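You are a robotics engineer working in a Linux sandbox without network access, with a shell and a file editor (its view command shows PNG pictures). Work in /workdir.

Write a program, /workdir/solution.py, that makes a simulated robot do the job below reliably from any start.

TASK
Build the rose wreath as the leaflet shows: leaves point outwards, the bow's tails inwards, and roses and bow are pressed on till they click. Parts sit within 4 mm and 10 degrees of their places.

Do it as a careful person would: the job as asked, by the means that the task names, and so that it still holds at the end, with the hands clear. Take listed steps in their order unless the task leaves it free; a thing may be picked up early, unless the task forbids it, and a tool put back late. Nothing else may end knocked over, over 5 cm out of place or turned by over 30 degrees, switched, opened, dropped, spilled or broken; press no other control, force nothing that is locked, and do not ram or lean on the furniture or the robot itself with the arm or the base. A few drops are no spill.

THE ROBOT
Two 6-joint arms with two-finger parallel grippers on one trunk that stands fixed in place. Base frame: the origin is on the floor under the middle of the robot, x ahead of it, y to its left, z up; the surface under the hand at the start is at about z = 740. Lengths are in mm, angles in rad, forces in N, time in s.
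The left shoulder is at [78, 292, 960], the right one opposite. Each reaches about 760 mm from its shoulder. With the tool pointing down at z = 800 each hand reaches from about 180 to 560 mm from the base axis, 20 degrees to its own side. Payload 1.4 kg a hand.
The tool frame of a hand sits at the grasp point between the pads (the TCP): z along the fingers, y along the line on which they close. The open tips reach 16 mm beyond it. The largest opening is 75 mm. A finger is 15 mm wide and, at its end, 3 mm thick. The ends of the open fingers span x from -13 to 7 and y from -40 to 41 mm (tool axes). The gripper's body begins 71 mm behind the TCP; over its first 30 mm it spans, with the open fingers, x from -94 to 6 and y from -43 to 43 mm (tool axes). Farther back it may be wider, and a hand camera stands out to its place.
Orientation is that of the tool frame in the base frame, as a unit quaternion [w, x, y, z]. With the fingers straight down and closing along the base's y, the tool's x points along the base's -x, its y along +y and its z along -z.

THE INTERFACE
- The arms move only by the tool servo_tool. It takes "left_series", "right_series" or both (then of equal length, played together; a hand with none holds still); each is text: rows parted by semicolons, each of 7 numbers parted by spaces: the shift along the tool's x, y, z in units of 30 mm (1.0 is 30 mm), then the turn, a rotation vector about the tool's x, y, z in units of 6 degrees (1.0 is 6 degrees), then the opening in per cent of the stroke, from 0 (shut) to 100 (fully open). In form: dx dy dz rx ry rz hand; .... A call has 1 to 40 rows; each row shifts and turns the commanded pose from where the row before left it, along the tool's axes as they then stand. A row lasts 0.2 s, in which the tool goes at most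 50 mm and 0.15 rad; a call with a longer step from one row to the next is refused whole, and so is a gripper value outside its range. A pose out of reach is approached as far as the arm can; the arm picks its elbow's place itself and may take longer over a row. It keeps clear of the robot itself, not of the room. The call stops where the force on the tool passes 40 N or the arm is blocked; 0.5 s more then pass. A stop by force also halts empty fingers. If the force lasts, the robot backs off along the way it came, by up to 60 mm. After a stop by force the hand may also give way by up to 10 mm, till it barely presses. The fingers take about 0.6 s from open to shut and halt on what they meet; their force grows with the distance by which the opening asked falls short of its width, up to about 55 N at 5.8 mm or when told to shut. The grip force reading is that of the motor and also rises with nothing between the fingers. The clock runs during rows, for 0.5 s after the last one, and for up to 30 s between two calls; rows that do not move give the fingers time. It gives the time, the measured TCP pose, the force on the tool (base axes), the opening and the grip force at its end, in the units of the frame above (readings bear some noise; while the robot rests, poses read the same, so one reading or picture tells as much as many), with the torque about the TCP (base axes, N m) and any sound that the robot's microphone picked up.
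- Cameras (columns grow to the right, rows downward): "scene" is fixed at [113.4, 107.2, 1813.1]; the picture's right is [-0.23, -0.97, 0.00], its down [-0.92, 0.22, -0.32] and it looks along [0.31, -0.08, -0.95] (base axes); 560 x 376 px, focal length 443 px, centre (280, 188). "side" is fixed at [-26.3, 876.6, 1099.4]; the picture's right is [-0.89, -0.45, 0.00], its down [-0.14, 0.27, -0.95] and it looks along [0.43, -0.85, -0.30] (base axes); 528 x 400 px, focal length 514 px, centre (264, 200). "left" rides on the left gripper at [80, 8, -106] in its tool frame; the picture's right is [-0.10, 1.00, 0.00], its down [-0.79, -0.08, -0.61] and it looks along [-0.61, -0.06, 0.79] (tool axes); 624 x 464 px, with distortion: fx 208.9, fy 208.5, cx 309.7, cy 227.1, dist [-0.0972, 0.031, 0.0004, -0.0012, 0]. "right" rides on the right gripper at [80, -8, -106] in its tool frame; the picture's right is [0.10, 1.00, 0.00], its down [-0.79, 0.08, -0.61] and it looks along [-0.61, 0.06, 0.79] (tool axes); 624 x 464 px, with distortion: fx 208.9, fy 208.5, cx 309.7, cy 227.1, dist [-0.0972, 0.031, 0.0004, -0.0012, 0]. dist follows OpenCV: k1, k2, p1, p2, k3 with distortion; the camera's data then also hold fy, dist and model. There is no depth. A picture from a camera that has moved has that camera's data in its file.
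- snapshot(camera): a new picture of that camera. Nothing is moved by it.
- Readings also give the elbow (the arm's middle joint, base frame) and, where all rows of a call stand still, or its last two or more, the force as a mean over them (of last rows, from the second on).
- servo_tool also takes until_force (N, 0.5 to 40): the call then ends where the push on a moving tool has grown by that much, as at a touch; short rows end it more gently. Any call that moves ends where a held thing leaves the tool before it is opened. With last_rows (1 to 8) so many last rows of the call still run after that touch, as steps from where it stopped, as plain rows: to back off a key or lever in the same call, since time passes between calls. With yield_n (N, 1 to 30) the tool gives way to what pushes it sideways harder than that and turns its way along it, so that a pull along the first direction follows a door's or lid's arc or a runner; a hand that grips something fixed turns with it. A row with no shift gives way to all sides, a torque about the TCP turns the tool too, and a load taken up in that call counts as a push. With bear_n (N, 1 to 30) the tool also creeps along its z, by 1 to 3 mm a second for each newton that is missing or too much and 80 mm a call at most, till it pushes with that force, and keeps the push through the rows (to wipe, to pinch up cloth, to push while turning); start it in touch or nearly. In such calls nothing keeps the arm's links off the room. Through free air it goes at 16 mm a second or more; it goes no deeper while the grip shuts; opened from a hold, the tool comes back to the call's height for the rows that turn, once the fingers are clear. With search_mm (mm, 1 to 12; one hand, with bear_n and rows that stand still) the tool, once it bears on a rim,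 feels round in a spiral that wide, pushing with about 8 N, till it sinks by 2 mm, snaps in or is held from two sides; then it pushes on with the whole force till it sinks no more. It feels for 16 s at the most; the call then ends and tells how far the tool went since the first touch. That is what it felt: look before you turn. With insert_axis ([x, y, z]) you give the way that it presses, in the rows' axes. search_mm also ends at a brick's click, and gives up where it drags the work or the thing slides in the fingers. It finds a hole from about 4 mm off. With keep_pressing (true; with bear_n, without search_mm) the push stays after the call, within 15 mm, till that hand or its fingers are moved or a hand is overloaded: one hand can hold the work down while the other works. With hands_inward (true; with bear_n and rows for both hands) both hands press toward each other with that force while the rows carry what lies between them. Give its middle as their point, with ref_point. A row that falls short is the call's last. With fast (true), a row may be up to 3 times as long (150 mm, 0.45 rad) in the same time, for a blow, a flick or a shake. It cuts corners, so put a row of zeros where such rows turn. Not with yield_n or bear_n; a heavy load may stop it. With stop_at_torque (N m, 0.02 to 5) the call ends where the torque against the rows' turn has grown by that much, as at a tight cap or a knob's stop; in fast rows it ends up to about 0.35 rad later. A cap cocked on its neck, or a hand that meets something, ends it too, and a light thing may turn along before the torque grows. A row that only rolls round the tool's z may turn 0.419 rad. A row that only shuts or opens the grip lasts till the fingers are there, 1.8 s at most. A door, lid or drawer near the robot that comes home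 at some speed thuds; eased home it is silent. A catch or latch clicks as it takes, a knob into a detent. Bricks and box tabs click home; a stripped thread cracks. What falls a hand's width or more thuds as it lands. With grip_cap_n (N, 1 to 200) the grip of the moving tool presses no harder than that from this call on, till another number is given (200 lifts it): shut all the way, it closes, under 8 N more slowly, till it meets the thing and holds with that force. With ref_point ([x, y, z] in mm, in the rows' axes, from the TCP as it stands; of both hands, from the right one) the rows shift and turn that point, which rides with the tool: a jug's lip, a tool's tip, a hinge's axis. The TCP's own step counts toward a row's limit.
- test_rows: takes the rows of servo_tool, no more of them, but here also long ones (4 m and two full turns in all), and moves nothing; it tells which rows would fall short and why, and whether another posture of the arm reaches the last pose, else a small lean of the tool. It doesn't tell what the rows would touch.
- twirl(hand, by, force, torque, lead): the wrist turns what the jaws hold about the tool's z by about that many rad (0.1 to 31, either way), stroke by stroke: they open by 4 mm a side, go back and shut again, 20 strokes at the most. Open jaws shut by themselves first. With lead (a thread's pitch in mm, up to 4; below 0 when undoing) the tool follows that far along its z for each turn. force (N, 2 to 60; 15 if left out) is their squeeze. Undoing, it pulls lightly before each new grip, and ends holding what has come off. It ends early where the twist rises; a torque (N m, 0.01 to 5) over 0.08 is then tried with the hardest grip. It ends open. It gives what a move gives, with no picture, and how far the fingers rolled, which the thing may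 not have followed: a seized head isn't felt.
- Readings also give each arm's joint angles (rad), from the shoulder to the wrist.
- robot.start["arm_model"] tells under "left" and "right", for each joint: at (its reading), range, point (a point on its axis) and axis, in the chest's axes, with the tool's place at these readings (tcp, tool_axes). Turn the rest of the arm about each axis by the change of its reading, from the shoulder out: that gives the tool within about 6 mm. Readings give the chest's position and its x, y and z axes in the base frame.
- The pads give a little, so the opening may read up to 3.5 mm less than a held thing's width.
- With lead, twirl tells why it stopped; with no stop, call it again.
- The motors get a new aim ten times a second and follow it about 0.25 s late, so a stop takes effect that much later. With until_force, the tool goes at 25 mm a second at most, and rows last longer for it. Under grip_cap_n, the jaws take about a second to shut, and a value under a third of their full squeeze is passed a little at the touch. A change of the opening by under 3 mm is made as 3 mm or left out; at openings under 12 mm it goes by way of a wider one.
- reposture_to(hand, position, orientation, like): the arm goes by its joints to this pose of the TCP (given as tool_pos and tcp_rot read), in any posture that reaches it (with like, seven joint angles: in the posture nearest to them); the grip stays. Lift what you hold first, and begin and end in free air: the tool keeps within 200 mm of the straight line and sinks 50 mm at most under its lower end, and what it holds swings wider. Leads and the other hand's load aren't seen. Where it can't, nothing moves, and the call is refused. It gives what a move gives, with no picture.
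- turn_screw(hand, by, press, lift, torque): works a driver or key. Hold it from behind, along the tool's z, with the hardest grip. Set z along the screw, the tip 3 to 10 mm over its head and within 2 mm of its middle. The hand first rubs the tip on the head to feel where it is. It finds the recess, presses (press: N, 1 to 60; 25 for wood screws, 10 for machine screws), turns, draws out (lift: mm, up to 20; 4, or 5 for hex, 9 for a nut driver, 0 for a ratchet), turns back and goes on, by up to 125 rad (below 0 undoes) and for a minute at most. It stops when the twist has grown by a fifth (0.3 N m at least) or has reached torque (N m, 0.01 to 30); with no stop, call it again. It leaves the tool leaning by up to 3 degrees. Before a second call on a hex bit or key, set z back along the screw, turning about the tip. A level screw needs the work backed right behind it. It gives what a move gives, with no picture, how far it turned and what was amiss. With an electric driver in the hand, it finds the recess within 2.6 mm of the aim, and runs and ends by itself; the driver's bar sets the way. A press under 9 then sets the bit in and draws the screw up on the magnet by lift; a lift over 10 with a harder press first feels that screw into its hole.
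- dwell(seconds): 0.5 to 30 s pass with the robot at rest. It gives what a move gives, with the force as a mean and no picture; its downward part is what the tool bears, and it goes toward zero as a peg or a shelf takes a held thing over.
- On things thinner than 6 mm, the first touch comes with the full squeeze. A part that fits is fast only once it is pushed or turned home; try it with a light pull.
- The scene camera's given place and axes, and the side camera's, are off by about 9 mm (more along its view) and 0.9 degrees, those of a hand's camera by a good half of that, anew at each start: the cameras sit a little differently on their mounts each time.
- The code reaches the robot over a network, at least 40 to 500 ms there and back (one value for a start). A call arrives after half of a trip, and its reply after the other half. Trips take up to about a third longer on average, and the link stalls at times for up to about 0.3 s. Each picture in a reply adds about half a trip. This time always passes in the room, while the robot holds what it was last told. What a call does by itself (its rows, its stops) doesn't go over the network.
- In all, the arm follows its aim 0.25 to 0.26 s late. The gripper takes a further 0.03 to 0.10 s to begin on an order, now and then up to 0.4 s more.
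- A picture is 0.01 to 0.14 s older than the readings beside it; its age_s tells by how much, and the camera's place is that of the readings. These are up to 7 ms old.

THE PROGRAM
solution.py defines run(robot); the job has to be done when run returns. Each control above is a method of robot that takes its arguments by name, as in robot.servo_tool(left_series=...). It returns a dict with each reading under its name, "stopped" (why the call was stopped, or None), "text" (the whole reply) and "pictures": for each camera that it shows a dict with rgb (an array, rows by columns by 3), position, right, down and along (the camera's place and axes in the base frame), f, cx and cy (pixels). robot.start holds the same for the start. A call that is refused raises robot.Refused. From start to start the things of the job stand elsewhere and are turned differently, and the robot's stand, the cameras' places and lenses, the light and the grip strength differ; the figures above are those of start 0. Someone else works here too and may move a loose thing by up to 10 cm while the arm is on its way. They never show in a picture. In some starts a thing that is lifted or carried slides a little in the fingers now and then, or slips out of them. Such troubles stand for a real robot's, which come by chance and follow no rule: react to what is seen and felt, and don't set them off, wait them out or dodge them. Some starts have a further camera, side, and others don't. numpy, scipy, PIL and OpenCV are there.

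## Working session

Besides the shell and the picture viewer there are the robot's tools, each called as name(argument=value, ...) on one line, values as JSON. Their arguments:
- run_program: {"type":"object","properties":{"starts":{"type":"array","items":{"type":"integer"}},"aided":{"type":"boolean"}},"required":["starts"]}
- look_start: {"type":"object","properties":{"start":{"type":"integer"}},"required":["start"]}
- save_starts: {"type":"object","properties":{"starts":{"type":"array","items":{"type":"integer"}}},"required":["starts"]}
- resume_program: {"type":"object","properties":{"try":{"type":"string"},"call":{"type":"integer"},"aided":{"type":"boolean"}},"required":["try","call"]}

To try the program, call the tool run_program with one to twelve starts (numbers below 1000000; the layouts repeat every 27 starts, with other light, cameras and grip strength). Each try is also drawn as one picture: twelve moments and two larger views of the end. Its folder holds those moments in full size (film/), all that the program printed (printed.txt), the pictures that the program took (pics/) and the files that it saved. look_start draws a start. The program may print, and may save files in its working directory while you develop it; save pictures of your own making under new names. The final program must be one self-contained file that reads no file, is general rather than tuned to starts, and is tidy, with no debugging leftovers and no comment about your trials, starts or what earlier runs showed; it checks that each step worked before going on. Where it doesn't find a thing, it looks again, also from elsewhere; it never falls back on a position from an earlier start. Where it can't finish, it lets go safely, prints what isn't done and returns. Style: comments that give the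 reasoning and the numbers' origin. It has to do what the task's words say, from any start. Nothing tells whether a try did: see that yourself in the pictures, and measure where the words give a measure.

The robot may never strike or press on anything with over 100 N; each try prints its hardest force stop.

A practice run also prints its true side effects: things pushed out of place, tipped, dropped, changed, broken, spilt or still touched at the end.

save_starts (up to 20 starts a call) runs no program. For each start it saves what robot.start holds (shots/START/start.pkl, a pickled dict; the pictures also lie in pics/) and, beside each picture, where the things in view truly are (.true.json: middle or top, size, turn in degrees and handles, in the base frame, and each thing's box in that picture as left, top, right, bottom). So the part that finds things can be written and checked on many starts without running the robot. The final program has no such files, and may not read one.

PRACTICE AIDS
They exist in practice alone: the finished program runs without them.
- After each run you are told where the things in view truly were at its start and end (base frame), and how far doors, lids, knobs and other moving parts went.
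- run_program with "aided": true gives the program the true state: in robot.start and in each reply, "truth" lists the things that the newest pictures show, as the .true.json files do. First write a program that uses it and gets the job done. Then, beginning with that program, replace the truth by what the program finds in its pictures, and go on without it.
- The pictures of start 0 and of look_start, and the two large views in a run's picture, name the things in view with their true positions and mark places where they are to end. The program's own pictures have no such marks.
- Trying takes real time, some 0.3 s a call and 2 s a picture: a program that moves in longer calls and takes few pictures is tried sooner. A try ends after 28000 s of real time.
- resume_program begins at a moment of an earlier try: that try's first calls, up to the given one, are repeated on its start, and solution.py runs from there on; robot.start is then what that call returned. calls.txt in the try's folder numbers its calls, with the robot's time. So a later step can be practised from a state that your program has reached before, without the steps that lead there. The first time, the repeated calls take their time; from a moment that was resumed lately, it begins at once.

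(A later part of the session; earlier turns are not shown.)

```bash
cd /workdir && cat src/c_vision.py src/d_shapes.py
```

```text
# ---------------------------------------------------------------- pictures

PAINTS = ("green", "red", "orange", "white")


def ramp(x, zero, one):
    return np.clip((x - zero) / (one - zero), 0, 1)


def camera_pose(picture):
    axes = np.array([picture["right"], picture["down"], picture["along"]]).T
    return pose(Rotation.from_matrix(axes).as_matrix(), picture["position"])


def sample(image, pixels):
    """An image's values between its pixels."""
    flat = np.reshape(pixels, (-1, 2)).astype(np.float32)
    width = min(max(len(flat), 1), 4096)
    padded = np.resize(flat, (len(flat) // width + 1, width, 2))
    values = cv2.remap(image, padded, None, cv2.INTER_LINEAR, borderMode=cv2.BORDER_REPLICATE)
    return values.reshape(-1, *image.shape[2:])[:len(flat)].reshape(np.shape(pixels)[:-1] + image.shape[2:]).astype(np.float32)


class View:
    """One picture, the pose of its camera, and how much each pixel looks like each material."""

    def __init__(self, picture, T=None, wood=(0.19, -0.33), board=0.63):
        self.picture, self.rgb = picture, picture["rgb"]
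        self.size = np.array(self.rgb.shape[1::-1])
        self.focal = np.array([picture["f"], picture.get("fy", picture["f"])])
        self.centre = np.array([picture["cx"], picture["cy"]])
        self.dist = np.array(picture.get("dist", [0] * 5), float)
        self.T = camera_pose(picture) if T is None else T
        self.hidden = np.zeros(self.rgb.shape[:2], np.uint8)
        # Log colour ratios do not change with brightness; the bare table top sets their zero, which removes the cast.
        log = np.log(cv2.GaussianBlur(self.rgb.astype(np.float32), (0, 0), 0.6) + 5)
        red, blue, light = log[..., 0] - log[..., 1], log[..., 2] - log[..., 1], log[..., 1]
        table = (red > 0.04) & (red < 0.4) & (red - blue > 0.3) & (blue > -0.75) & (light > 4.2)
        self.wood = (np.median(red[table]), np.median(blue[table])) if table.mean() > 0.03 else wood
        self.tint = (np.dstack([red - self.wood[0], blue - self.wood[1], light]) * 4096).astype(np.int16)
        self.board = board  # how much bluer than the table a board is
        self.paints = {}

    def like(self, names, pixels):
        """For each material named, how much these pixels look like it, from 0 to 1."""
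        red, blue, light = np.moveaxis(sample(self.tint, pixels) / 4096, -1, 0)
        rules = {
            "green": lambda: ramp(red + 0.45 * np.clip(blue, 0, 1), -0.12, -0.36),
            "orange": lambda: ramp(red, 0.15, 0.45) * ramp(blue, -0.1, -0.5),
            "red": lambda: ramp(red, 0.3, 0.7) * ramp(blue, -0.1, 0.15),
            "grey": lambda: ramp(blue, 0.12, 0.26) * ramp(np.abs(red + 0.2), 0.3, 0.17) * ramp(light, 3.3, 3.9),
            "white": lambda: rules["grey"]() * ramp(blue - red - self.board, -0.025, -0.07),
            "wood": lambda: ramp(np.hypot(red, blue), 0.22, 0.12),
            "brass": lambda: ramp(red - blue, -0.25, 0.3),
            # The rest only serve to find edges along a row of pixels.
            "black": lambda: -light,
            "greens": lambda: rules["green"]() * (1 + ramp(red, -0.7, -1.15)),  # a leaf's is deeper than an arc's
            "dark": lambda: ramp(light - light.max(-1, keepdims=True), -0.25, -0.7),
            "any": lambda: np.stack([(blue - red) / 0.16, light / 0.9, red / 0.5], -1)}
        return [rules[name]() for name in names]

    def board_tints(self, points):
        """How much bluer than the table the grey at these points is."""
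        pixels, seen = self.sees(points)
        red, blue, _ = sample(self.tint, pixels).T / 4096
        return (blue - red)[seen & (self.like(["grey"], pixels)[0] > 0.9)]

    def paint(self, name):
        """The same for the whole picture, from 0 to 255."""
        if name not in self.paints:
            self.paints[name] = (255 * self.like([name], np.indices(self.size).T)[0]).astype(np.uint8)
        return self.paints[name]

    def pixels(self, local):
        """Pixels of points given in the camera's own frame."""
        xy = local[..., :2] / np.maximum(local[..., 2:], 1.0)
        x, y = xy[..., 0], xy[..., 1]
        r2 = np.minimum(x * x + y * y, 6.0)
        k1, k2, p1, p2, _ = self.dist
        bent = xy * (1 + r2 * (k1 + k2 * r2))[..., None]
        bent += np.stack([2 * p1 * x * y + p2 * (r2 + 2 * x * x), p1 * (r2 + 2 * y * y) + 2 * p2 * x * y], -1)
        return bent * self.focal + self.centre

    def project(self, points):
        return self.pixels((np.asarray(points, float) - self.T[:3, 3]) @ self.T[:3, :3])

    def rays(self, pixels):
        K = np.array([[self.focal[0], 0, self.centre[0]], [0, self.focal[1], self.centre[1]], [0, 0, 1]])
        xy = cv2.undistortPointsIter(np.reshape(pixels, (-1, 1, 2)).astype(float), K, self.dist, None, None,
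                                     (cv2.TERM_CRITERIA_COUNT, 20, 0))[:, 0]
        return unit(np.c_[xy, np.ones(len(xy))] @ self.T[:3, :3].T)

    def on_plane(self, pixels, height):
        rays = self.rays(pixels)
        return self.T[:3, 3] + rays * ((height - self.T[2, 3]) / np.minimum(rays[:, 2:], -1e-3))

    def inside(self, pixels, border=2):
        return ((pixels > border) & (pixels < self.size - 1 - border)).all(-1)

    def shows(self, pixels, border=2):
        return self.inside(pixels, border) & (sample(self.hidden, pixels) == 0)

    def sees(self, points):
        """The pixels of points, and whether the picture shows them."""
        local = (np.asarray(points, np.float32) - self.T[:3, 3].astype(np.float32)) @ self.T[:3, :3].astype(np.float32)
        pixels = self.pixels(local)
        return pixels, self.shows(pixels) & (local[..., 2] > 20)

    def behind(self, things):
        """A copy in which these shapes, each with its pose, count as hidden."""
        view, cover = copy.copy(self), np.zeros_like(self.hidden)
        for shape, T in things:
            shape.draw(self, T, cover, value=255)
        view.hidden = self.hidden | cv2.dilate(cover, cv2.getStructuringElement(cv2.MORPH_ELLIPSE, (5, 5)))
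        return view


def thin(points, spacing):
    return points[np.unique(np.round(points / spacing), axis=0, return_index=True)[1]]


class Shape:
    """A rigid thing as triangle meshes, each of one material, from which its outline in any view follows."""

    def __init__(self, pieces, spacing=2.0):
        self.materials = sorted({material for material, _, _ in pieces})
        self.convex = len(pieces) == 1
        offsets = np.cumsum([0] + [len(points) for _, points, _ in pieces])
        self.vertices = np.vstack([points for _, points, _ in pieces]).astype(float)
        self.faces = np.vstack([np.array(faces) + offset for (_, _, faces), offset in zip(pieces, offsets)])
        self.face_material = np.concatenate([[self.materials.index(m)] * len(faces) for m, _, faces in pieces])
        self.inlaid = np.isin(np.array(self.materials)[self.face_material], ["brass", "dark"])  # always seen on top
        self.painted = np.isin(np.array(self.materials)[self.face_material], PAINTS)
        corners = self.vertices[self.faces]
        self.middles = corners.mean(1)
        self.normals = unit(np.cross(corners[:, 1] - corners[:, 0], corners[:, 2] - corners[:, 0]))
        sides = {}
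        for face, triangle in enumerate(self.faces):
            for a, b in zip(triangle, np.roll(triangle, 1)):
                sides.setdefault((min(a, b), max(a, b)), []).append(face)
        marks = []  # points along every edge that can be an outline: an open border or a fold
        for (a, b), faces in sides.items():
            if len(faces) == 1 or self.normals[faces[0]] @ self.normals[faces[1]] < 0.9999:
                count = max(1, round(np.linalg.norm(self.vertices[a] - self.vertices[b]) / spacing))
                marks += [(a, b, (i + 0.5) / count, faces[0], faces[-1]) for i in range(count)]
        a, b, share, first, second = (np.array(column) for column in zip(*marks))
        along = self.vertices[b] - self.vertices[a]
        self.abs = a, b, share  #DEV
        self.marks, self.mark_faces = self.vertices[a] + along * share[:, None], np.c_[first, second]
        self.tangents = unit(along)
        self.lengths = np.linalg.norm(along, axis=1) / np.maximum(1, np.round(np.linalg.norm(along, axis=1) / spacing))
        self.middle = (self.vertices.min(0) + self.vertices.max(0)) / 2

    def surface(self):
        """Points about 1.5 mm apart all over the faces."""
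        points = [self.vertices]
        for a, b, c in self.vertices[self.faces]:
            count = int(max(np.linalg.norm(b - a), np.linalg.norm(c - a))) + 1
            u, v = np.mgrid[:count + 1, :count + 1].reshape(2, -1, 1) / count
            points.append((a + u * (b - a) + v * (c - a))[(u + v)[:, 0] < 1.001])
        return thin(np.vstack(points), 1.5)

    def sparse(self):
        return thin(self.surface, 5.0)

    def spots(self):
        """For each coloured material, points spread evenly over its faces."""
        a, b, c = self.vertices[self.faces].transpose(1, 0, 2)
        areas = np.linalg.norm(np.cross(b - a, c - a), axis=1) * self.painted
        faces = np.searchsorted(np.cumsum(areas), (np.arange(70) + 0.5) / 70 * areas.sum())
        points = np.einsum("nk,nki->ni", np.random.default_rng(0).dirichlet([0.7] * 3, 70), self.vertices[self.faces[faces]])
        return {self.materials[m]: points[self.face_material[faces] == m] for m in np.unique(self.face_material[faces])}

    def draw(self, view, T, image, corner=(0, 0), scale=1.0, value=None):
        """Paint the shape, far faces first; a pixel gets its material's number, counted from 1."""
        local = apply(inv(view.T) @ T, self.vertices)
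        pixels = np.clip((view.pixels(local) - corner) * scale * 16, -1e5, 1e5).round().astype(np.int32)[self.faces]
        depth = np.linalg.norm(local, axis=1)[self.faces].mean(1)
        order = np.argsort(self.inlaid * 1000.0 - depth)
        for face in order[(local[:, 2] > 5)[self.faces[order]].all(1)]:
            cv2.fillConvexPoly(image, pixels[face], value or int(self.face_material[face]) + 1, cv2.LINE_8, 4)
        return image

    def outline(self, view, T):
        """Visible outline marks: their numbers, pixels, outward normals and materials."""
        to_camera = inv(view.T) @ T
        eye = inv(to_camera)[:3, 3]
        facing = (((eye - self.middles) * self.normals).sum(1) > 0)[self.mark_faces]
        chosen = np.flatnonzero((facing[:, 0] != facing[:, 1]) | (self.mark_faces[:, 0] == self.mark_faces[:, 1]))
        local = apply(to_camera, self.marks[chosen])
        pixels = view.pixels(local)
        seen = view.inside(pixels) & (local[:, 2] > 15)
        chosen, local, pixels = chosen[seen], local[seen], pixels[seen]
        if not len(chosen):
            return chosen, pixels, pixels, chosen
        faces = self.mark_faces[chosen, 0]
        tangents = self.tangents[chosen]
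        along = unit(view.pixels(local + 0.1 * tangents @ to_camera[:3, :3].T) - pixels)
        normals = along[:, ::-1] * [1, -1]
        inward = unit(self.middles[faces] - self.marks[chosen]) @ to_camera[:3, :3].T
        normals *= -np.sign(((view.pixels(local + 0.1 * inward) - pixels) * normals).sum(1))[:, None]
        materials = self.face_material[faces]
        if self.convex:
            return chosen, pixels, normals, materials
        corner, scale = pixels.min(0) - 4, 3.0
        image = self.draw(view, T, np.zeros(((pixels.max(0) + 4 - corner) * scale).astype(int)[::-1], np.uint8), corner, scale)
        inner, outer = (image[tuple(((pixels + step * normals - corner) * scale).round().astype(int).T[::-1])] for step in (-0.4, 1.0))
        seen = (inner == materials + 1) & (outer != inner)
        return chosen[seen], pixels[seen], normals[seen], materials[seen]


def find_edges(view, material, pixels, normals, reach):
    """Along each normal, the offset in pixels at which the material ends, and how clearly it does."""
    steps = np.arange(-reach - 3, reach + 3.01, 0.5)
    lines = pixels[:, None] + steps[:, None] * normals[:, None]
    values, = view.like([{"white": "any", "green": "greens"}.get(material, material)], lines)  # white hardly differs from a board
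    total = np.cumsum(np.concatenate([0 * values[:, :1], values], 1), 1)
    inner, outer = (total[:, 6:-7] - total[:, :-13]) / 6, (total[:, 13:] - total[:, 7:-6]) / 6
    drop = inner - outer if values.ndim == 2 else np.minimum(np.linalg.norm(inner - outer, axis=2), 1.2) * 0.8
    best = np.argmax(drop * np.exp(-0.5 * (steps[6:-6] / reach) ** 2), 1)
    rows = np.arange(len(best))
    offset, clear = steps[6:-6][best], drop[rows, best]
    # The exact edge is where the colours just inside and just outside are mixed half and half.
    across = np.arange(-2.5, 2.51, 0.5)
    for _ in range(2):
        colours = sample(view.rgb, pixels[:, None] + (offset[:, None] + across)[..., None] * normals[:, None])
        outside, deep, near = colours[:, -3:].mean(1), colours[:, :3].mean(1), colours[:, 2:5].mean(1)
        inside = np.where((((near - outside) ** 2 - (deep - outside) ** 2).sum(1) > 0)[:, None], near, deep)  # a stem is only two pixels wide
        contrast = ((inside - outside) ** 2).sum(1)
        mix = ((colours - outside[:, None]) * (inside - outside)[:, None]).sum(2) / np.maximum(contrast, 1)[:, None]
        offset = offset + np.clip(np.clip(mix[:, 2:-2], -0.1, 1.1).sum(1) * 0.5 - 1.75, -1, 1)
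    found = pixels + offset[:, None] * normals
    free = view.shows(found, 3) & view.shows(pixels)
    return offset, ramp(clear, 0.2, 0.55) * ramp(np.sqrt(contrast), 6, 25) * free, free


def match(view, shape, T, reach):
    """Compare a shape's outline with a picture.

    Gives for each mark its place, the gradient (pixels per mm) of its move along the normal, the offset to the
    edge found, that edge's clearness, the mark's length in pixels and whether nothing hides it."""
    chosen, pixels, normals, materials = shape.outline(view, T)
    offsets, clear, free = np.zeros(len(chosen)), np.zeros(len(chosen)), np.zeros(len(chosen), bool)
    for number in np.unique(materials):
        own = materials == number
        offsets[own], clear[own], free[own] = find_edges(view, shape.materials[number], pixels[own], normals[own], reach)
    points = apply(T, shape.marks[chosen])
    moves = (view.project(points + 0.05 * np.eye(3)[:, None]) - pixels) / 0.05
    lengths = np.linalg.norm(np.einsum("kni,nk->ni", moves, shape.tangents[chosen] @ T[:3, :3].T), axis=1) * shape.lengths[chosen]
    shape.chosen = chosen  #DEV
    return points, (moves * normals).sum(2).T, offsets, clear, lengths, free


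class Guess:
    """A shape's pose while it is being fitted, with the covariance of its move about a pivot away from the first guess."""

    def __init__(self, shape, T, spread, views=(), pivot=None, trust=None):
        self.shape, self.T, self.first, self.stiffness = shape, T, T, np.linalg.inv(spread)
        self.pivot = apply(T, shape.middle) if pivot is None else pivot
        self.views, self.trust = [copy.copy(view) for view in views], trust
        self.met, self.shown = np.zeros((2, len(views)))  # outline in each picture, in pixels: on an edge, and in all

    @property
    def share(self):
        return self.met.sum() / max(self.shown.sum(), 10)

    @property
    def best_share(self):
        """The same in the picture that shows the most of it; others may show it edge on, or against its own colour."""
        return self.met.max() / max(self.shown[self.met.argmax()], 10)


def fit(guesses, reaches, doubts=(), ties=()):
    """Move shapes till their outlines lie on the edges in their pictures, which all have in the same order.

    With doubts, one covariance for each picture, the cameras move too.  A tie is the numbers of two shapes with the same
    pivot, a frame on each and the covariance of the one in the other.  Gives what the pictures tell of the moves."""
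    cameras = [Guess(None, view.T, doubt, pivot=view.T[:3, 3]) for view, doubt in zip(guesses[0].views, doubts)]
    unknowns = guesses + cameras
    places = np.arange(6 * len(unknowns)).reshape(-1, 6)
    for reach in reaches:
        told, g = np.zeros((places.size, places.size)), np.zeros(places.size)
        for own, guess in zip(places, guesses):
            for number, view in enumerate(guess.views):
                points, moves, offsets, clear, lengths, free = match(view, guess.shape, guess.T, reach)
                lengths = np.minimum(lengths, 6) * (guess.trust(apply(inv(guess.T), points)) if guess.trust else 1)
                J, where = np.c_[moves, np.cross(points - guess.pivot, moves)], own
                if cameras:
                    J, where = np.c_[J, -moves, np.cross(moves, points - cameras[number].pivot)], np.r_[own, places[len(guesses) + number]]
                # Marks within some 20 pixels of each other err alike, hence the small weight of one pixel's length.
                weights = 0.05 * lengths * clear / ((reach / 4) ** 2 + offsets ** 2)
                told[np.ix_(where, where)] += J.T @ (J * weights[:, None])
                g[where] += J.T @ (weights * offsets)
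                guess.met[number], guess.shown[number] = lengths * clear @ np.exp(-0.5 * offsets ** 2), lengths @ free
        for i, j, first, second, play in ties:
            A, B, pivot = guesses[i].T @ first, guesses[j].T @ second, guesses[i].pivot
            weight, J = np.linalg.inv(freedoms(A, pivot) @ play @ freedoms(A, pivot).T), np.zeros((6, places.size))
            J[:, places[i]], J[:, places[j]] = np.eye(6), -np.eye(6)
            told, g = told + J.T @ weight @ J, g + J.T @ weight @ twist(A, B, pivot)
        g += np.concatenate([each.stiffness @ twist(each.T, each.first, each.pivot) for each in unknowns])
        for each, move in zip(unknowns, np.linalg.solve(told + block_diag(*(each.stiffness for each in unknowns)), g)[places]):
            each.T = nudge(each.T, move, each.pivot)
        for guess in guesses:
            for view, camera in zip(guess.views, cameras):
                view.T = camera.T
    return told


def loose(shift, turn):
    """A covariance from the spreads of shift and turn, each one number or three."""
    return np.diag(np.r_[np.ones(3) * shift, np.ones(3) * turn] ** 2)
# ---------------------------------------------------------------- the things

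def prism(material, *layers):
    """A closed mesh over convex polygons with equally many corners."""
    n, points, faces = len(layers[0]), np.vstack(layers).astype(float), []
    top = len(points) - n
    for low in range(0, top, n):
        for i in range(n):
            a, b = low + i, low + (i + 1) % n
            faces += [[a, b, b + n], [a, b + n, a + n]]
    for i in range(1, n - 1):
        faces += [[0, i + 1, i], [top, top + i, top + i + 1]]
    faces = np.array(faces)
    outward = (np.cross(points[faces[:, 0]], points[faces[:, 1]]) * points[faces[:, 2]]).sum() > 0
    return material, points, faces if outward else faces[:, ::-1]


def at_height(points, z):
    return np.c_[np.array(points), np.full(len(points), z)]


def circle(radius, z, corners=12, middle=(0, 0)):
    angles = np.arange(corners) * 2 * np.pi / corners
    return at_height(np.c_[np.cos(angles), np.sin(angles)] * radius + middle, z)


def block(material, low, high):
    corners = [[low[0], low[1]], [high[0], low[1]], [high[0], high[1]], [low[0], high[1]]]
    return prism(material, at_height(corners, low[2]), at_height(corners, high[2]))


def polar(radius, degrees, ahead=0.0):
    return (rot_z(degrees * DEG) @ [radius, ahead, 0])[:2]


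# All sizes were measured from close pictures of the parts.  An arc's frame is at the middle of the ring, on the
# underside, with the arc across its x: the dovetail is at -45 degrees, the socket at +45.
RING_IN, RING_OUT, RING_MID, RING_TOP = 63.0, 97.2, 80.0, 13.6
PEG_TOP, SLOT_RADIUS, TAB = 21.6, 87.0, 11.3
PEGS = {"looped": [0.0], "plain": [-23.1, 23.1]}
SLOTS = {"looped": [-28.2, 28.2], "plain": [0.0]}
BOARD_HALF = np.array([130.2, 115.3])


def arc_pieces(kind):
    depth, pieces = 11.9, []
    rims = [[polar(np.sqrt(r * r - depth ** 2), 45, -depth)] + [polar(r, a) for a in (21.6, 8.6, -8.3, -21.2, -45)]
            for r in (RING_IN, RING_OUT)]
    for i in range(5):
        (near, far), ends = rims[0][i:i + 2], [np.arctan2(y, x) / DEG for x, y in rims[1][i:i + 2]]
        corners = [near] + [polar(RING_OUT, a) for a in np.linspace(*ends, 5)] + [far]
        pieces.append(prism("green", at_height(corners, 0), at_height(corners, RING_TOP)))

    def dovetail(chamfer, z):
        neck, head, length = 5.0 - chamfer, 8.5 - 1.5 * chamfer, 12.2 - chamfer
        return at_height([polar(RING_MID + u, -45, -v) for u, v in ((-neck, 0), (neck, 0), (head, length), (-head, length))], z)

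    pieces.append(prism("green", dovetail(1, 0), dovetail(0, 1.5), dovetail(0, RING_TOP - 1.5), dovetail(1, RING_TOP)))
    for side, radius, rim in ((-1, RING_IN, rims[0]), (1, RING_OUT, rims[1])):
        jaw = [polar(radius, 45), polar(RING_MID + side * 5.65, 45), polar(RING_MID + side * 9.55, 45, -depth), rim[0]]
        pieces.append(prism("green", at_height(jaw, 0), at_height(jaw, RING_TOP)))
    for angle in PEGS[kind]:
        layers = ((2.85, RING_TOP), (2.85, PEG_TOP - 1), (1.85, PEG_TOP))
        pieces.append(prism("brass", *(circle(r, z, 12, polar(RING_MID, angle)) for r, z in layers)))
    for angle in SLOTS[kind]:
        corners = [polar(SLOT_RADIUS + 1.75 * u, angle, 3.55 * v) for u, v in ((-1, -1), (1, -1), (1, 1), (-1, 1))]
        pieces.append(("dark", at_height(corners, RING_TOP + 0.02), [[0, 1, 2], [0, 2, 3]]))
    if kind == "looped":
        turn = np.linspace(-2.7, 2.7, 15)
        pieces.append(sheet("red", [at_height(np.c_[113 + 17 * np.cos(turn), 11.2 * np.sin(turn)], z) for z in (5, 12)]))
    return pieces


def sheet(material, grid):
    """An open mesh over a grid of points."""
    rows, columns = np.shape(grid)[:2]
    corners = [i * columns + j for i in range(rows - 1) for j in range(columns - 1)]
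    faces = [face for a in corners for face in ([a, a + columns, a + columns + 1], [a, a + columns + 1, a + 1])]
    return material, np.reshape(grid, (-1, 3)), faces


def leaf_pieces():
    """The frame is where the tab meets the collar, z up the stem and x towards the blades' tips."""
    pieces = [block("black", [-1.2, -2.95, -TAB], [1.2, 2.95, 0]), block("black", [-1.5, -3.45, 0], [1.5, 3.45, 8.5])]
    s = np.array([0, 0.08, 0.2, 0.34, 0.5, 0.66, 0.8, 0.92, 1])
    half = 9.39 * np.abs(np.sin(np.pi * s ** 0.85)) ** 0.83 + np.where(s == 0, 1.5, 0.15)
    rib = 7.49 + 27.25 * s - 16.24 * s * s + 1.59 * s * (1 - s) * (1 - 2 * s)
    blade = np.stack([np.c_[48.16 * s, k * half - 4 * s * (1 - s), rib + 0.14 * abs(k) * half] for k in (-1, 0, 1)], 1)
    blade = blade @ rot_z(0.32).T + [-1.07, 1.66, 0]
    return pieces + [sheet("green", blade * [1, side, 1]) for side in (-1, 1)]


def rose_pieces(colour):
    """The frame is at the mouth of the socket, z up through the flower."""
    profile = ((12.9, 7.6), (17.0, 15), (22.5, 19.3), (17.9, 27), (12.3, 30))
    return [prism("green", circle(13.1, 0, 20), circle(13.1, 7.6, 20)), prism(colour, *(circle(r, z, 20) for r, z in profile))]


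def bow_pieces():
    """The frame is at the mouth of the socket, z up, the tails towards -x."""
    knot = [(-6.8, 8), (-9.7, 18), (-6.8, 27), (0, 28), (6.8, 27), (9.7, 18), (6.8, 8)]
    loop = [(3, 16.8), (24.9, 8.4), (29.3, 11.1), (31.3, 16.5), (29.3, 22.7), (24.9, 25.8)]
    tail = [(-5.6, 2.9, 13.7, 4.6), (-18.4, 9.3, 13.6, 5.8), (-32.2, 16.2, 9.6, 7.3), (-46, 23, 13, 8.7)]
    pieces = [prism("red", circle(12.9, 0, 20), circle(12.9, 8, 20)), prism("red", *([[x, y, z] for x, z in knot] for y in (-7, 7)))]
    for side in (-1, 1):
        pieces.append(prism("red", *([[k * (3.4 + 0.276 * y), side * y, z] for y, z in loop] for k in (-1, 1))))
        pieces.append(sheet("red", [[[x + 0.42 * k * w, side * (y + 0.92 * k * w), z] for k in (-1, 1)] for x, y, z, w in tail]))
    return pieces


SHAPES = {"looped": Shape(arc_pieces("looped")), "plain": Shape(arc_pieces("plain")), "leaf": Shape(leaf_pieces(), 1.5),
          "orange": Shape(rose_pieces("orange")), "white": Shape(rose_pieces("white")), "bow": Shape(bow_pieces())}
BOARD = Shape([block("grey", [*-BOARD_HALF, 0], [*BOARD_HALF, BOARD_TOP - TABLE])], spacing=6)


def finger_piece(side):
    """One finger of a shut gripper in the tool frame: at each z its back, front, inner face and outer rib."""
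    layers = ((12.8, -3.9, 6.6, 0.0, 2.8), (4, -13.2, 6.1, 0.1, 4.4), (-20, -34.3, 8.2, 1.3, 8.1),
              (-45, -56.2, 6.4, 2.8, 21.0), (-63.7, -94.4, 9.1, 3.1, 24.1))
    return prism("black", *(at_height(np.array([[back, inner], [front, inner], [front, outer], [back, inner + 2]]) * [1, side], z)
                            for z, back, front, inner, outer in layers))


def fingers(width):
    return [(material, points + [0, side * width / 2, 0], faces)
            for side in (-1, 1) for material, points, faces in [finger_piece(side)]]


@functools.lru_cache(maxsize=8)
def hand_shape(width):
    """What a hand hides in a picture: the fingers, the rail and the body."""
    half = max(50, width / 2 + 27)
    return Shape(fingers(width) + [block("black", [-95, -half, -85], [10, half, -57]),
                                   block("black", [-80, -35, -200], [-10, 35, -85])], spacing=50)
```

```bash
cd /workdir && cat src/h_bench.py src/i_wreath.py
```

```text
# ---------------------------------------------------------------- the bench: moving about and looking

class Part:
    """One of the sixteen parts; once it sits on an arc, its pose follows that arc's."""

    def __init__(self, kind, T):
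        self.kind, self.shape, self.host, self.local = kind, SHAPES[kind], None, T
        self.seat, self.setbacks = None, 0
        self.failed = set()  # the arms and grips with which it could not be fitted

    @property
    def T(self):
        return self.local if self.host is None else self.host.T @ self.local

    @T.setter
    def T(self, T):
        self.local = T if self.host is None else inv(self.host.T) @ T

    @property
    def middle(self):
        return apply(self.T, self.shape.middle)


class Bench:
    """Both arms, and what is known of the table and the things on it."""

    def __init__(self, robot):
        self.robot = robot
        self.arms = [Arm(robot, "left"), Arm(robot, "right")]
        self.parts, self.ground, self.calibration, self.scene_pose = [], Heights(), None, None
        self.tints = {}  # for each camera, the colours of the table and of the boards

    def other(self, arm):
        return self.arms[arm is self.arms[0]]

    def nearest_arm(self, point):
        return min(self.arms, key=lambda arm: np.linalg.norm(arm.kin.foot - point[:2]))

    def things(self, *skipped):
        skipped += tuple(arm.load for arm in self.arms)
        return [(part.shape, part.T) for part in self.parts if part not in skipped]

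    def around(self, point, *skipped, radius=190):
        return [(shape, T) for shape, T in self.things(*skipped) if np.linalg.norm(apply(T, shape.middle) - point) < radius]

    def heights(self, *skipped):
        return self.ground.including(self.things(*skipped))

    def airspace(self):
        """The heights for moving about: a part, 33 mm high, may lie anywhere, since things get moved unseen."""
        return Heights(np.maximum(self.heights().top, np.minimum(self.ground.top, BOARD_TOP) + 33))

    # ---- moving

    def route(self, arm, goal, heights, balls=None):
        """The lowest free way to a pose: up, across with the joints turning evenly, and down."""
        start, seat = arm.tool, arm.seat()
        low, high = sorted((start[2, 3], goal[2, 3]))
        for level in (low, high, *(high + rise for rise in (12, 25, 40, 60, 90, 130, 190))):
            first, last = (self.raised(arm, T, level) for T in (start, goal))
            ends = arm.kin.inverse(inv(seat) @ np.array([first, last]))
            if not arm.kin.reaches(ends[1]):
                continue
            count = int(np.abs((ends[1] - ends[0]) * [1, 1, 1, 0.8, 0.6, 0.6]).max() / 0.04) + 1
            swept = np.array([seat @ arm.kin.forward(q) for q in np.linspace(*ends, 2 * (count // 2) + 3)])
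            even = swept.copy()
            even[:, 2, 3] = np.linspace(first[2, 3], last[2, 3], len(even))
            for across in (even, swept):
                # The tool strays by about a centimetre on the move.
                if arm.room(across).min() > min(-0.1, arm.room(start) - 0.01) and heights.free(across, max(arm.width, arm.opening * 0.75), 12, 7).all() \
                        and (not arm.load or heights.clears(across @ arm.hold, arm.load.shape.sparse, 14, 8).all()):
                    legs = [(start, first, line(start, first, 25)), (first, last, across[2::2]), (last, goal, line(last, goal, 25))]
                    legs = [arm.posture(leg) for A, B, leg in legs if gap(A, B)[0] + 100 * gap(A, B)[1] > 1]
                    least = balls and min(30, apart(arm_balls(arm, arm.q), balls) - 12)
                    if not balls or all(apart(arm_balls(arm, q), balls) > least for leg in legs for q in leg):
                        return legs
        return None

    def raised(self, arm, T, level):
        """A pose lifted to a level; an arm that is nearly stretched out draws in as it rises."""
        rise, inward = max(0, level - T[2, 3]), unit(np.r_[arm.kin.foot - T[:2, 3], 0])
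        options = np.array([shifted(T, rise * (UP + share * inward)) for share in (0, 0.25, 0.5, 0.8)])
        return options[np.minimum(arm.room(options), min(0, arm.room(T) - 0.01)).argmax()]

    def back_off(self, arm, heights, balls):
        """Rise out of a tight place, away from the other arm."""
        options = [line(arm.tool, shifted(arm.tool, 45.0 * way), 15) for way in grid([-2, -1, 0, 1, 2], [-2, -1, 0, 1, 2], [1, 2])]
        gaps = [min(apart(arm_balls(arm, q), balls) for q in arm.posture(path[2::2]))
                if arm.room(path[-1]) > 0 and heights.free(path[2:], arm.width).all() else -np.inf for path in options]
        if max(gaps) > min(30, apart(arm_balls(arm, arm.q), balls)):
            arm.go(options[np.argmax(gaps)][-1], step=20)

    def travel(self, arm, goal):
        """Bring an arm to a pose; the other one first makes way, unless it holds a part."""
        other, heights = self.other(arm), self.airspace()
        if not other.load and goal is not arm.parking:
            with contextlib.suppress(Trouble):
                self.park(other)
        balls = arm_balls(other, other.q)
        legs = self.route(arm, goal, heights, balls)
        if legs is None:
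            self.back_off(arm, heights, balls)
            legs = self.route(arm, goal, heights, balls)
        if legs is None:
            raise Trouble("no free way for the %s arm" % arm.side)
        for leg in legs:
            arm.follow(leg, rest=1)

    def park(self, arm):
        other = self.other(arm)
        if gap(arm.tool, arm.parking)[0] > 40:
            if not other.load and self.route(arm, arm.parking, self.airspace(), arm_balls(other, other.q)) is None:
                self.travel(other, other.parking)
            self.travel(arm, arm.parking)

    # ---- looking

    def snap(self, arm, learn=False):
        """A picture by a hand's camera; the boards' edges in it can refine the calibration."""
        reply = self.robot.snapshot(camera=arm.side)
        picture = reply["pictures"][arm.side]
        arm.note(camera_pose(picture) @ inv(arm.mount))
        view = View(picture, arm.camera(arm.q, arm.slack)[0], *self.tints.get(arm.side, ()))
        view.arm, view.q, view.slack, view.width = arm, arm.q, arm.slack, arm.width
        view = view.behind([(hand_shape(round(each.width)), each.tool) for each in self.arms])
        if learn:
            self.calibration.measure(view.behind(self.things()))
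            self.calibration.solve(1)
            view.T = arm.camera(arm.q, arm.slack)[0]
        note(self, view, reply)  #DEV
        return view

    def overview(self):
        """A picture by the scene camera, with both arms out of its way."""
        for arm in self.arms:
            self.park(arm)
        return View(self.robot.snapshot(camera="scene")["pictures"]["scene"], self.scene_pose, *self.tints.get("scene", ()))

    def viewpoints(self, arm, targets, distances, wish, heights):
        """Free poses from which the camera sees some points, the best first; wish gives the cost of each direction to look from."""
        target, other, sightlines = targets.mean(0), self.other(arm), self.heights()
        azimuth = np.arctan2(*(target[:2] - arm.kin.foot)[::-1])
        out, side, roll = grid(np.arange(-0.5, 1.3, 0.2), np.arange(-0.9, 0.91, 0.3), np.arange(-1.8, 1.9, 0.36)).T
        R = Rotation.from_euler("ZYX", np.c_[azimuth + 0 * out, -out, side]).as_matrix() @ \
            Rotation.from_rotvec(np.outer(roll, UP)).as_matrix() @ TOOL_DOWN
        # The fingers hide the lower half of the picture; these directions lie in the upper one.
        sights = [distance * unit(np.array([a, b, 1.0])) for distance in distances for a in (-0.3, -0.12) for b in (-0.5, 0, 0.5)]
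        T = np.concatenate([stack(R, target - R @ (arm.eye[:3, 3] + sight)) for sight in sights])
        T = T[arm.room(T) > 0.06]
        T = T[heights.free(T, 75, 20, 12)]
        if not len(T):
            return
        eyes, postures = (T @ arm.eye)[:, :3, 3], arm.posture(T)
        rays = targets[:, None] + (eyes[:, None] - targets)[:, :, None] * np.linspace(0.2, 1, 12)[:, None]
        blocked = rays[..., 2] < sightlines.under(rays, 4)
        balls = arm_balls(other, other.q)
        if other.load:  # the balls are made smaller, as what they hold has gaps
            blocked |= (np.linalg.norm(rays[..., None, :] - balls[0][1:], axis=-1) < 0.75 * balls[1][1:]).any(-1)
        hidden = blocked.any(2).mean(1)
        costs = wish(unit(eyes - target)) + np.linalg.norm(eyes - target, axis=1) / 250 + 0.08 * np.abs(postures - arm.q).max(1) + 4 * hidden
        for i in np.argsort(costs):
            # A hand that is watched still has to sink and lean, hence the wide berth.
            if hidden[i] < 0.65 and (not other.load or apart(arm_balls(arm, postures[i]), balls) > 45):
                self.last = costs[i], hidden[i], np.linalg.norm(eyes[i] - target), unit(eyes[i] - target)  #DEV
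                yield T[i]

    def stand(self, targets, wish, arms, distances=(165, 215, 290)):
        """Bring the first of some arms that can see some points to its viewpoint, and give that arm."""
        heights = self.airspace()
        for arm in arms:
            other = self.other(arm)
            for T in itertools.islice(self.viewpoints(arm, np.reshape(targets, (-1, 3)), distances, wish, heights), 0, 24, 4):
                if self.route(arm, T, heights, other.load and arm_balls(other, other.q)) is not None:
                    self.travel(arm, T)
                    return arm
        raise Trouble("no viewpoint")

    def close_views(self, point, count=2):
        """Pictures of a point from steeply above, and then from other sides."""
        arm, views = self.nearest_arm(point), []
        for _ in range(count):
            had = unit(np.reshape([view.T[:3, 3] - point for view in views], (-1, 3)))
            wish = lambda ways: 3 * np.maximum(ways @ had.T - 0.6, 0).sum(1) + np.abs(ways[:, 2] - (0.65 if views else 0.9)) * (1 if views else 3)
            views.append(self.snap(self.stand(point, wish, [arm, self.other(arm)]), learn=True))
        return views

    # ---- getting to know the table

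    def calibrate(self):
        """Find the two boards from above, learn the arms' errors from pictures of them, and map the table."""
        for arm in self.arms:
            arm.swing(arm.parking)
        scene, turns = self.overview(), np.arange(-24, 25, 2) * DEG
        first = find_board(scene, (280, -560), (620, 680), turns)[1]
        sides = ((-620, first[1] - 380), (first[1] + 380, 740))  # the gap between the boards is wider than the wreath
        second = max((find_board(scene, (280, low), (620, high), turns) for low, high in sides if low < high), key=lambda found: found[0])[1]
        boards = sorted((first, second), key=lambda place: -place[1])
        self.calibration, views = Calibration(self.arms, boards), []
        for arm, own in zip(self.arms, boards):
            for between_boards, distance, roll, out, side in Calibration.POSTURES:
                target = np.r_[np.mean(boards, 0)[:2] if between_boards else own[:2], TABLE]
                azimuth = np.arctan2(*(target[:2] - arm.kin.foot)[::-1])
                R = np.array([rot_z(azimuth) @ rot_y(-out - more) @ rot_x(side * arm.sign) @ rot_z(roll * arm.sign) @ TOOL_DOWN
                              for more in np.arange(0, 0.8, 0.1)])
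                T = stack(R, target - R @ (arm.eye[:3, 3] + distance * np.array([-0.2, 0, 0.98])))
                for reachable in T[arm.room(T) > 0.1][:1]:
                    arm.swing(reachable)
                    views.append(self.snap(arm))
            arm.swing(arm.parking)
        self.calibration.start(views)
        boards = self.calibration.boards
        guesses = [Guess(BOARD, lying(place), loose(1e-3, 1e-5), [scene], trust=on_top) for place in boards]
        fit(guesses, (12, 8, 5, 3, 2, 2), [loose(12, 0.016)])
        scene.T = self.scene_pose = guesses[0].views[0].T
        points = np.vstack([apply(lying(place, BOARD_TOP), at_height(grid(*[np.arange(-100, 101, 8)] * 2), 0)) for place in boards])
        for name, own in (("scene", [scene]), *((arm.side, [view for view in views if view.arm is arm]) for arm in self.arms)):
            board = np.median(np.concatenate([view.board_tints(points) for view in own]))
            self.tints[name] = np.median([view.wood for view in own], 0), board
            for view in own:
                view.board = board
        self.ground = map_table([scene] + views, boards)
        for arm in self.arms:  # no picture shows the table under a parked hand, but there is room, as the hand is there
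            under = self.ground.within(arm.parking[:3, 3], 200)
            self.ground.top[under] = np.minimum(self.ground.top, np.maximum(Heights().top, arm.parking[2, 3] - 60))[under]
        return [scene] + views

    def missing(self):
        return [kind for kind, count in STOCK.items() for _ in range(count - sum(part.kind == kind for part in self.parts))]

    def recount(self, views):
        """Find missing parts in some pictures; whatever is doubtful in them gets a closer look."""
        find_parts(views, self.ground, self.things, self.missing, self.close_views, lambda kind, T: self.parts.append(Part(kind, T)))

    def hunt(self):
        """Look all over the table for missing parts."""
        views, boards = [self.overview()], self.calibration.boards
        for y in np.linspace(boards[0, 1] + 130, boards[1, 1] - 190, 4):
            for x in boards[:, 0].mean() + np.array([-130, 170]):
                point = np.array([x, y, BOARD_TOP]) + np.r_[np.random.uniform(-30, 30, 2), 0]
                with contextlib.suppress(Trouble):
                    views.append(self.snap(self.stand(point, lambda ways: 3 - 3 * ways[:, 2], [self.nearest_arm(point)], (270, 330)), learn=True))
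        self.recount(views)

    def inspect(self, part, hints=()):
        """Measure a loose part's pose from near by; if it is not there any more, look for it."""
        views = self.close_views(part.middle)
        for last in (False, True):
            near = [view.behind(self.around(part.middle, part)) for view in views]
            quality, _, T = search([part.kind], part.middle, 12, near, self.heights(part), [part.T, *hints])
            mark(views, "look %.2f" % quality, (part.kind, T))  #DEV
            if quality > (FOUND if last else SURE):
                part.T = T
                return
            if not last:
                views += self.close_views(part.middle, 3)[1:]
        self.parts.remove(part)
        self.recount(views)
        raise Trouble("the %s is not where it was" % NAMES[part.kind])
# ---------------------------------------------------------------- the wreath

# The leaves' tips reach to 133 mm from the ring's middle; more is cleared, as the ring slides while it is built.
WREATH_RADIUS, PLACE_RADIUS = 135.0, 146.0
# The middles of the dovetail (towards the quarter before) and of the socket (towards the next one), on an arc.
# A joint can be pulled 2 mm apart; they coincide when it is half way.
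JOINTS = {way: pose(rot_z(45 * way * DEG), [*polar(RING_MID, 45 * way, 0.5 * way - 6), 0]) for way in (-1, 1)}
JOINT_PLAY = loose([0.4, 0.7, 0.3], [0.01, 0.01, 0.02])


class Seat:
    """Where one part belongs: its quarter of the ring, counted anticlockwise from the loop, and its pose on that arc."""

    def __init__(self, kind, quarter, radius=None, degrees=0.0):
        self.kind, self.quarter, self.part = kind, quarter, None
        self.local = np.eye(4) if radius is None else pose(rot_z(degrees * DEG), [*polar(radius, degrees), RING_TOP])


def leaflet():
    """The leaflet's steps.  A leaf's x points outwards; so does the bow's, which turns its tails inwards."""
    plain = (1, 2, 3)
    return {"the looped arc": [Seat("looped", 0)],
            "the two side arcs": [Seat("plain", 1), Seat("plain", 3)],
            "the last arc": [Seat("plain", 2)],
            "the five leaves": [Seat("leaf", 0, SLOT_RADIUS, angle) for angle in SLOTS["looped"]]
            + [Seat("leaf", quarter, SLOT_RADIUS) for quarter in plain],
            "the orange roses": [Seat("orange", quarter, RING_MID, PEGS["plain"][0]) for quarter in plain],
            "the white roses": [Seat("white", quarter, RING_MID, PEGS["plain"][1]) for quarter in plain],
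            "the bow": [Seat("bow", 0, RING_MID)]}


def flattened(T):
    return lying([*T[:2, 3], heading_of(T)])


def distances(part, places):
    """How near a part comes to each of some places on the table."""
    return np.linalg.norm(apply(part.T, part.shape.sparse)[:, None, :2] - places, axis=2).min(0)


class Wreath:
    """What has been built so far, and where it lies."""

    def __init__(self, bench):
        self.bench, self.steps, self.site = bench, leaflet(), None
        self.seats = sum(self.steps.values(), [])

    @property
    def arcs(self):
        return {seat.quarter: seat.part for seat in self.seats if seat.part and seat.kind in ARCS}

    @property
    def frame(self):
        return self.arcs[0].T if self.arcs else self.site

    def undone(self):
        return [name for name, seats in self.steps.items() if not all(seat.part for seat in seats)]

    def neighbours(self, quarter):
        return {way: self.arcs[(quarter + way) % 4] for way in (-1, 1) if (quarter + way) % 4 in self.arcs}

    def place(self, seat):
        """A seat's pose; that of an arc follows from its neighbours."""
        if seat.kind not in ARCS and seat.quarter in self.arcs:
            return self.arcs[seat.quarter].T @ seat.local
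        options = [arc.T @ JOINTS[-way] @ inv(JOINTS[way]) for way, arc in self.neighbours(seat.quarter).items()]
        options = options or [self.frame @ pose(rot_z(seat.quarter * np.pi / 2))]
        return between(options[0], options[-1], 0.5) @ seat.local

    def holds(self, seat, T):
        """Whether a part with this pose sits in a seat, with some of the allowed 4 mm and 10 degrees to spare."""
        middle, place = pose(None, SHAPES[seat.kind].middle), self.place(seat)
        if seat.kind == "looped":  # it may lie anywhere near the place that was chosen
            return gap(T, flattened(T))[1] < 3 * DEG and abs((T @ middle)[2, 3] - TABLE - middle[2, 3]) < 3.2 and gap(T, place)[0] < 12
        distance, angle = gap(T @ middle, place @ middle)
        say("    holds", seat.kind, seat.quarter, (inv(place @ middle) @ T @ middle)[:3, 3], rotvec((inv(place) @ T)[:3, :3]) / DEG)  #DEV
        return distance < 3.2 and (np.arccos(min(T[2, 2], 1)) if seat.kind in ROSES else angle) < 8 * DEG

    def fill(self, seat, part):
        T = part.T
        seat.part, part.seat, part.host = part, seat, None if seat.kind in ARCS else self.arcs[seat.quarter]
        part.T = flattened(T) if seat.kind in ARCS else T

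    def empty(self, seat):
        part, T = seat.part, seat.part.T
        seat.part = part.seat = part.host = None
        part.T = T

    def choose_site(self):
        """A place between the boards, well within both arms' reach, from which few parts have to be cleared away."""
        boards = self.bench.calibration.boards
        places = grid(boards[:, 0].mean() + np.arange(-50, 71, 10), np.arange(boards[1, 1], boards[0, 1], 6))
        # A finger at the ring's outside needs 119 mm from its middle.
        costs = 0.5 * np.maximum(119 - self.bench.ground.room(places, TABLE), 0) + np.linalg.norm(places - [390, 40], axis=1) / 50
        for part in self.bench.parts:
            costs += (part.kind != "looped") * (distances(part, places) < PLACE_RADIUS) * (1 + 2 * part.setbacks)
        self.site = lying([*places[costs.argmin()], 0])

    def measure(self, views, part, T, spread, reaches):
        """Fit a part and the ring together, and update the ring; gives the part's guess and the ring's share of outline found.

        The last camera is taken as exact, so that everything comes out as that arm reckons, whatever its small errors."""
        bench, middle = self.bench, self.frame[:3, 3]
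        arcs = {quarter: arc for quarter, arc in self.arcs.items() if arc is not part}
        views = [view.behind(bench.around(middle, part, *arcs.values(), radius=240)) for view in views]
        ring = [(arc.shape, arc.T) for arc in arcs.values()]
        # One arc on another makes no edge to go by.
        guesses = [Guess(part.shape, T, spread, [view.behind(ring if part.kind in ARCS else []) for view in views])]
        for number, (shape, known) in enumerate(ring):
            hiding = [(part.shape, T)] + ring[:number] + ring[number + 1:]
            guesses.append(Guess(shape, flattened(known), loose([4, 4, 1.5], [0.005, 0.005, 0.04]), [view.behind(hiding) for view in views], middle))
        numbers = {quarter: number + 1 for number, quarter in enumerate(arcs)}
        ties = [(numbers[k], numbers[(k + 1) % 4], JOINTS[1], JOINTS[-1], JOINT_PLAY) for k in numbers if (k + 1) % 4 in numbers]
        fit(guesses, reaches, [loose(1.2, 0.003)] * (len(views) - 1) + [loose(0.01, 1e-5)], ties)
        share = sum(guess.met.sum() for guess in guesses[1:]) / max(sum(guess.shown.sum() for guess in guesses[1:]), 10) if arcs else 1
        moved = [twist(arc.T, guess.T, arc.middle)[[0, 1, 2]].round(1) for arc, guess in zip(arcs.values(), guesses[1:])]  #DEV
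        say("    measure", (twist(T, guesses[0].T, apply(T, part.shape.middle)) / ([1] * 3 + [DEG] * 3)), guesses[0].met.round(), guesses[0].shown.round(), "ring %.2f" % share, *moved)  #DEV
        if share > 0.4:
            for arc, guess in zip(arcs.values(), guesses[1:]):
                arc.T = guess.T
        mark(guesses[0].views, "measure", (part.kind, guesses[0].T), *[(arc.kind, arc.T) for arc in arcs.values()])  #DEV
        return guesses[0], share

    def relocate(self, views):
        """Find the wreath again after it has been shifted as a whole."""
        middle, rng = self.frame[:3, 3], np.random.default_rng()
        best, spread = np.eye(4)[None], np.array([60, 60, 0.3])
        for blur in (8, 5, 3, 1.5, 0):
            x, y, turn = (rng.normal(size=(1500, 3)) * spread).T
            R = Rotation.from_rotvec(np.outer(turn, UP)).as_matrix()
            moves = best[rng.integers(len(best), size=1500)] @ stack(R, middle - R @ middle + np.c_[x, y, 0 * x])
            scores = sum(cover(seat.part.shape, views, middle, blur)(moves @ seat.part.T) for seat in self.seats if seat.part)
            best, spread = moves[np.argsort(-scores)[:10]], spread / 2.5
        for arc in self.arcs.values():
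            arc.T = best[0] @ arc.T
```

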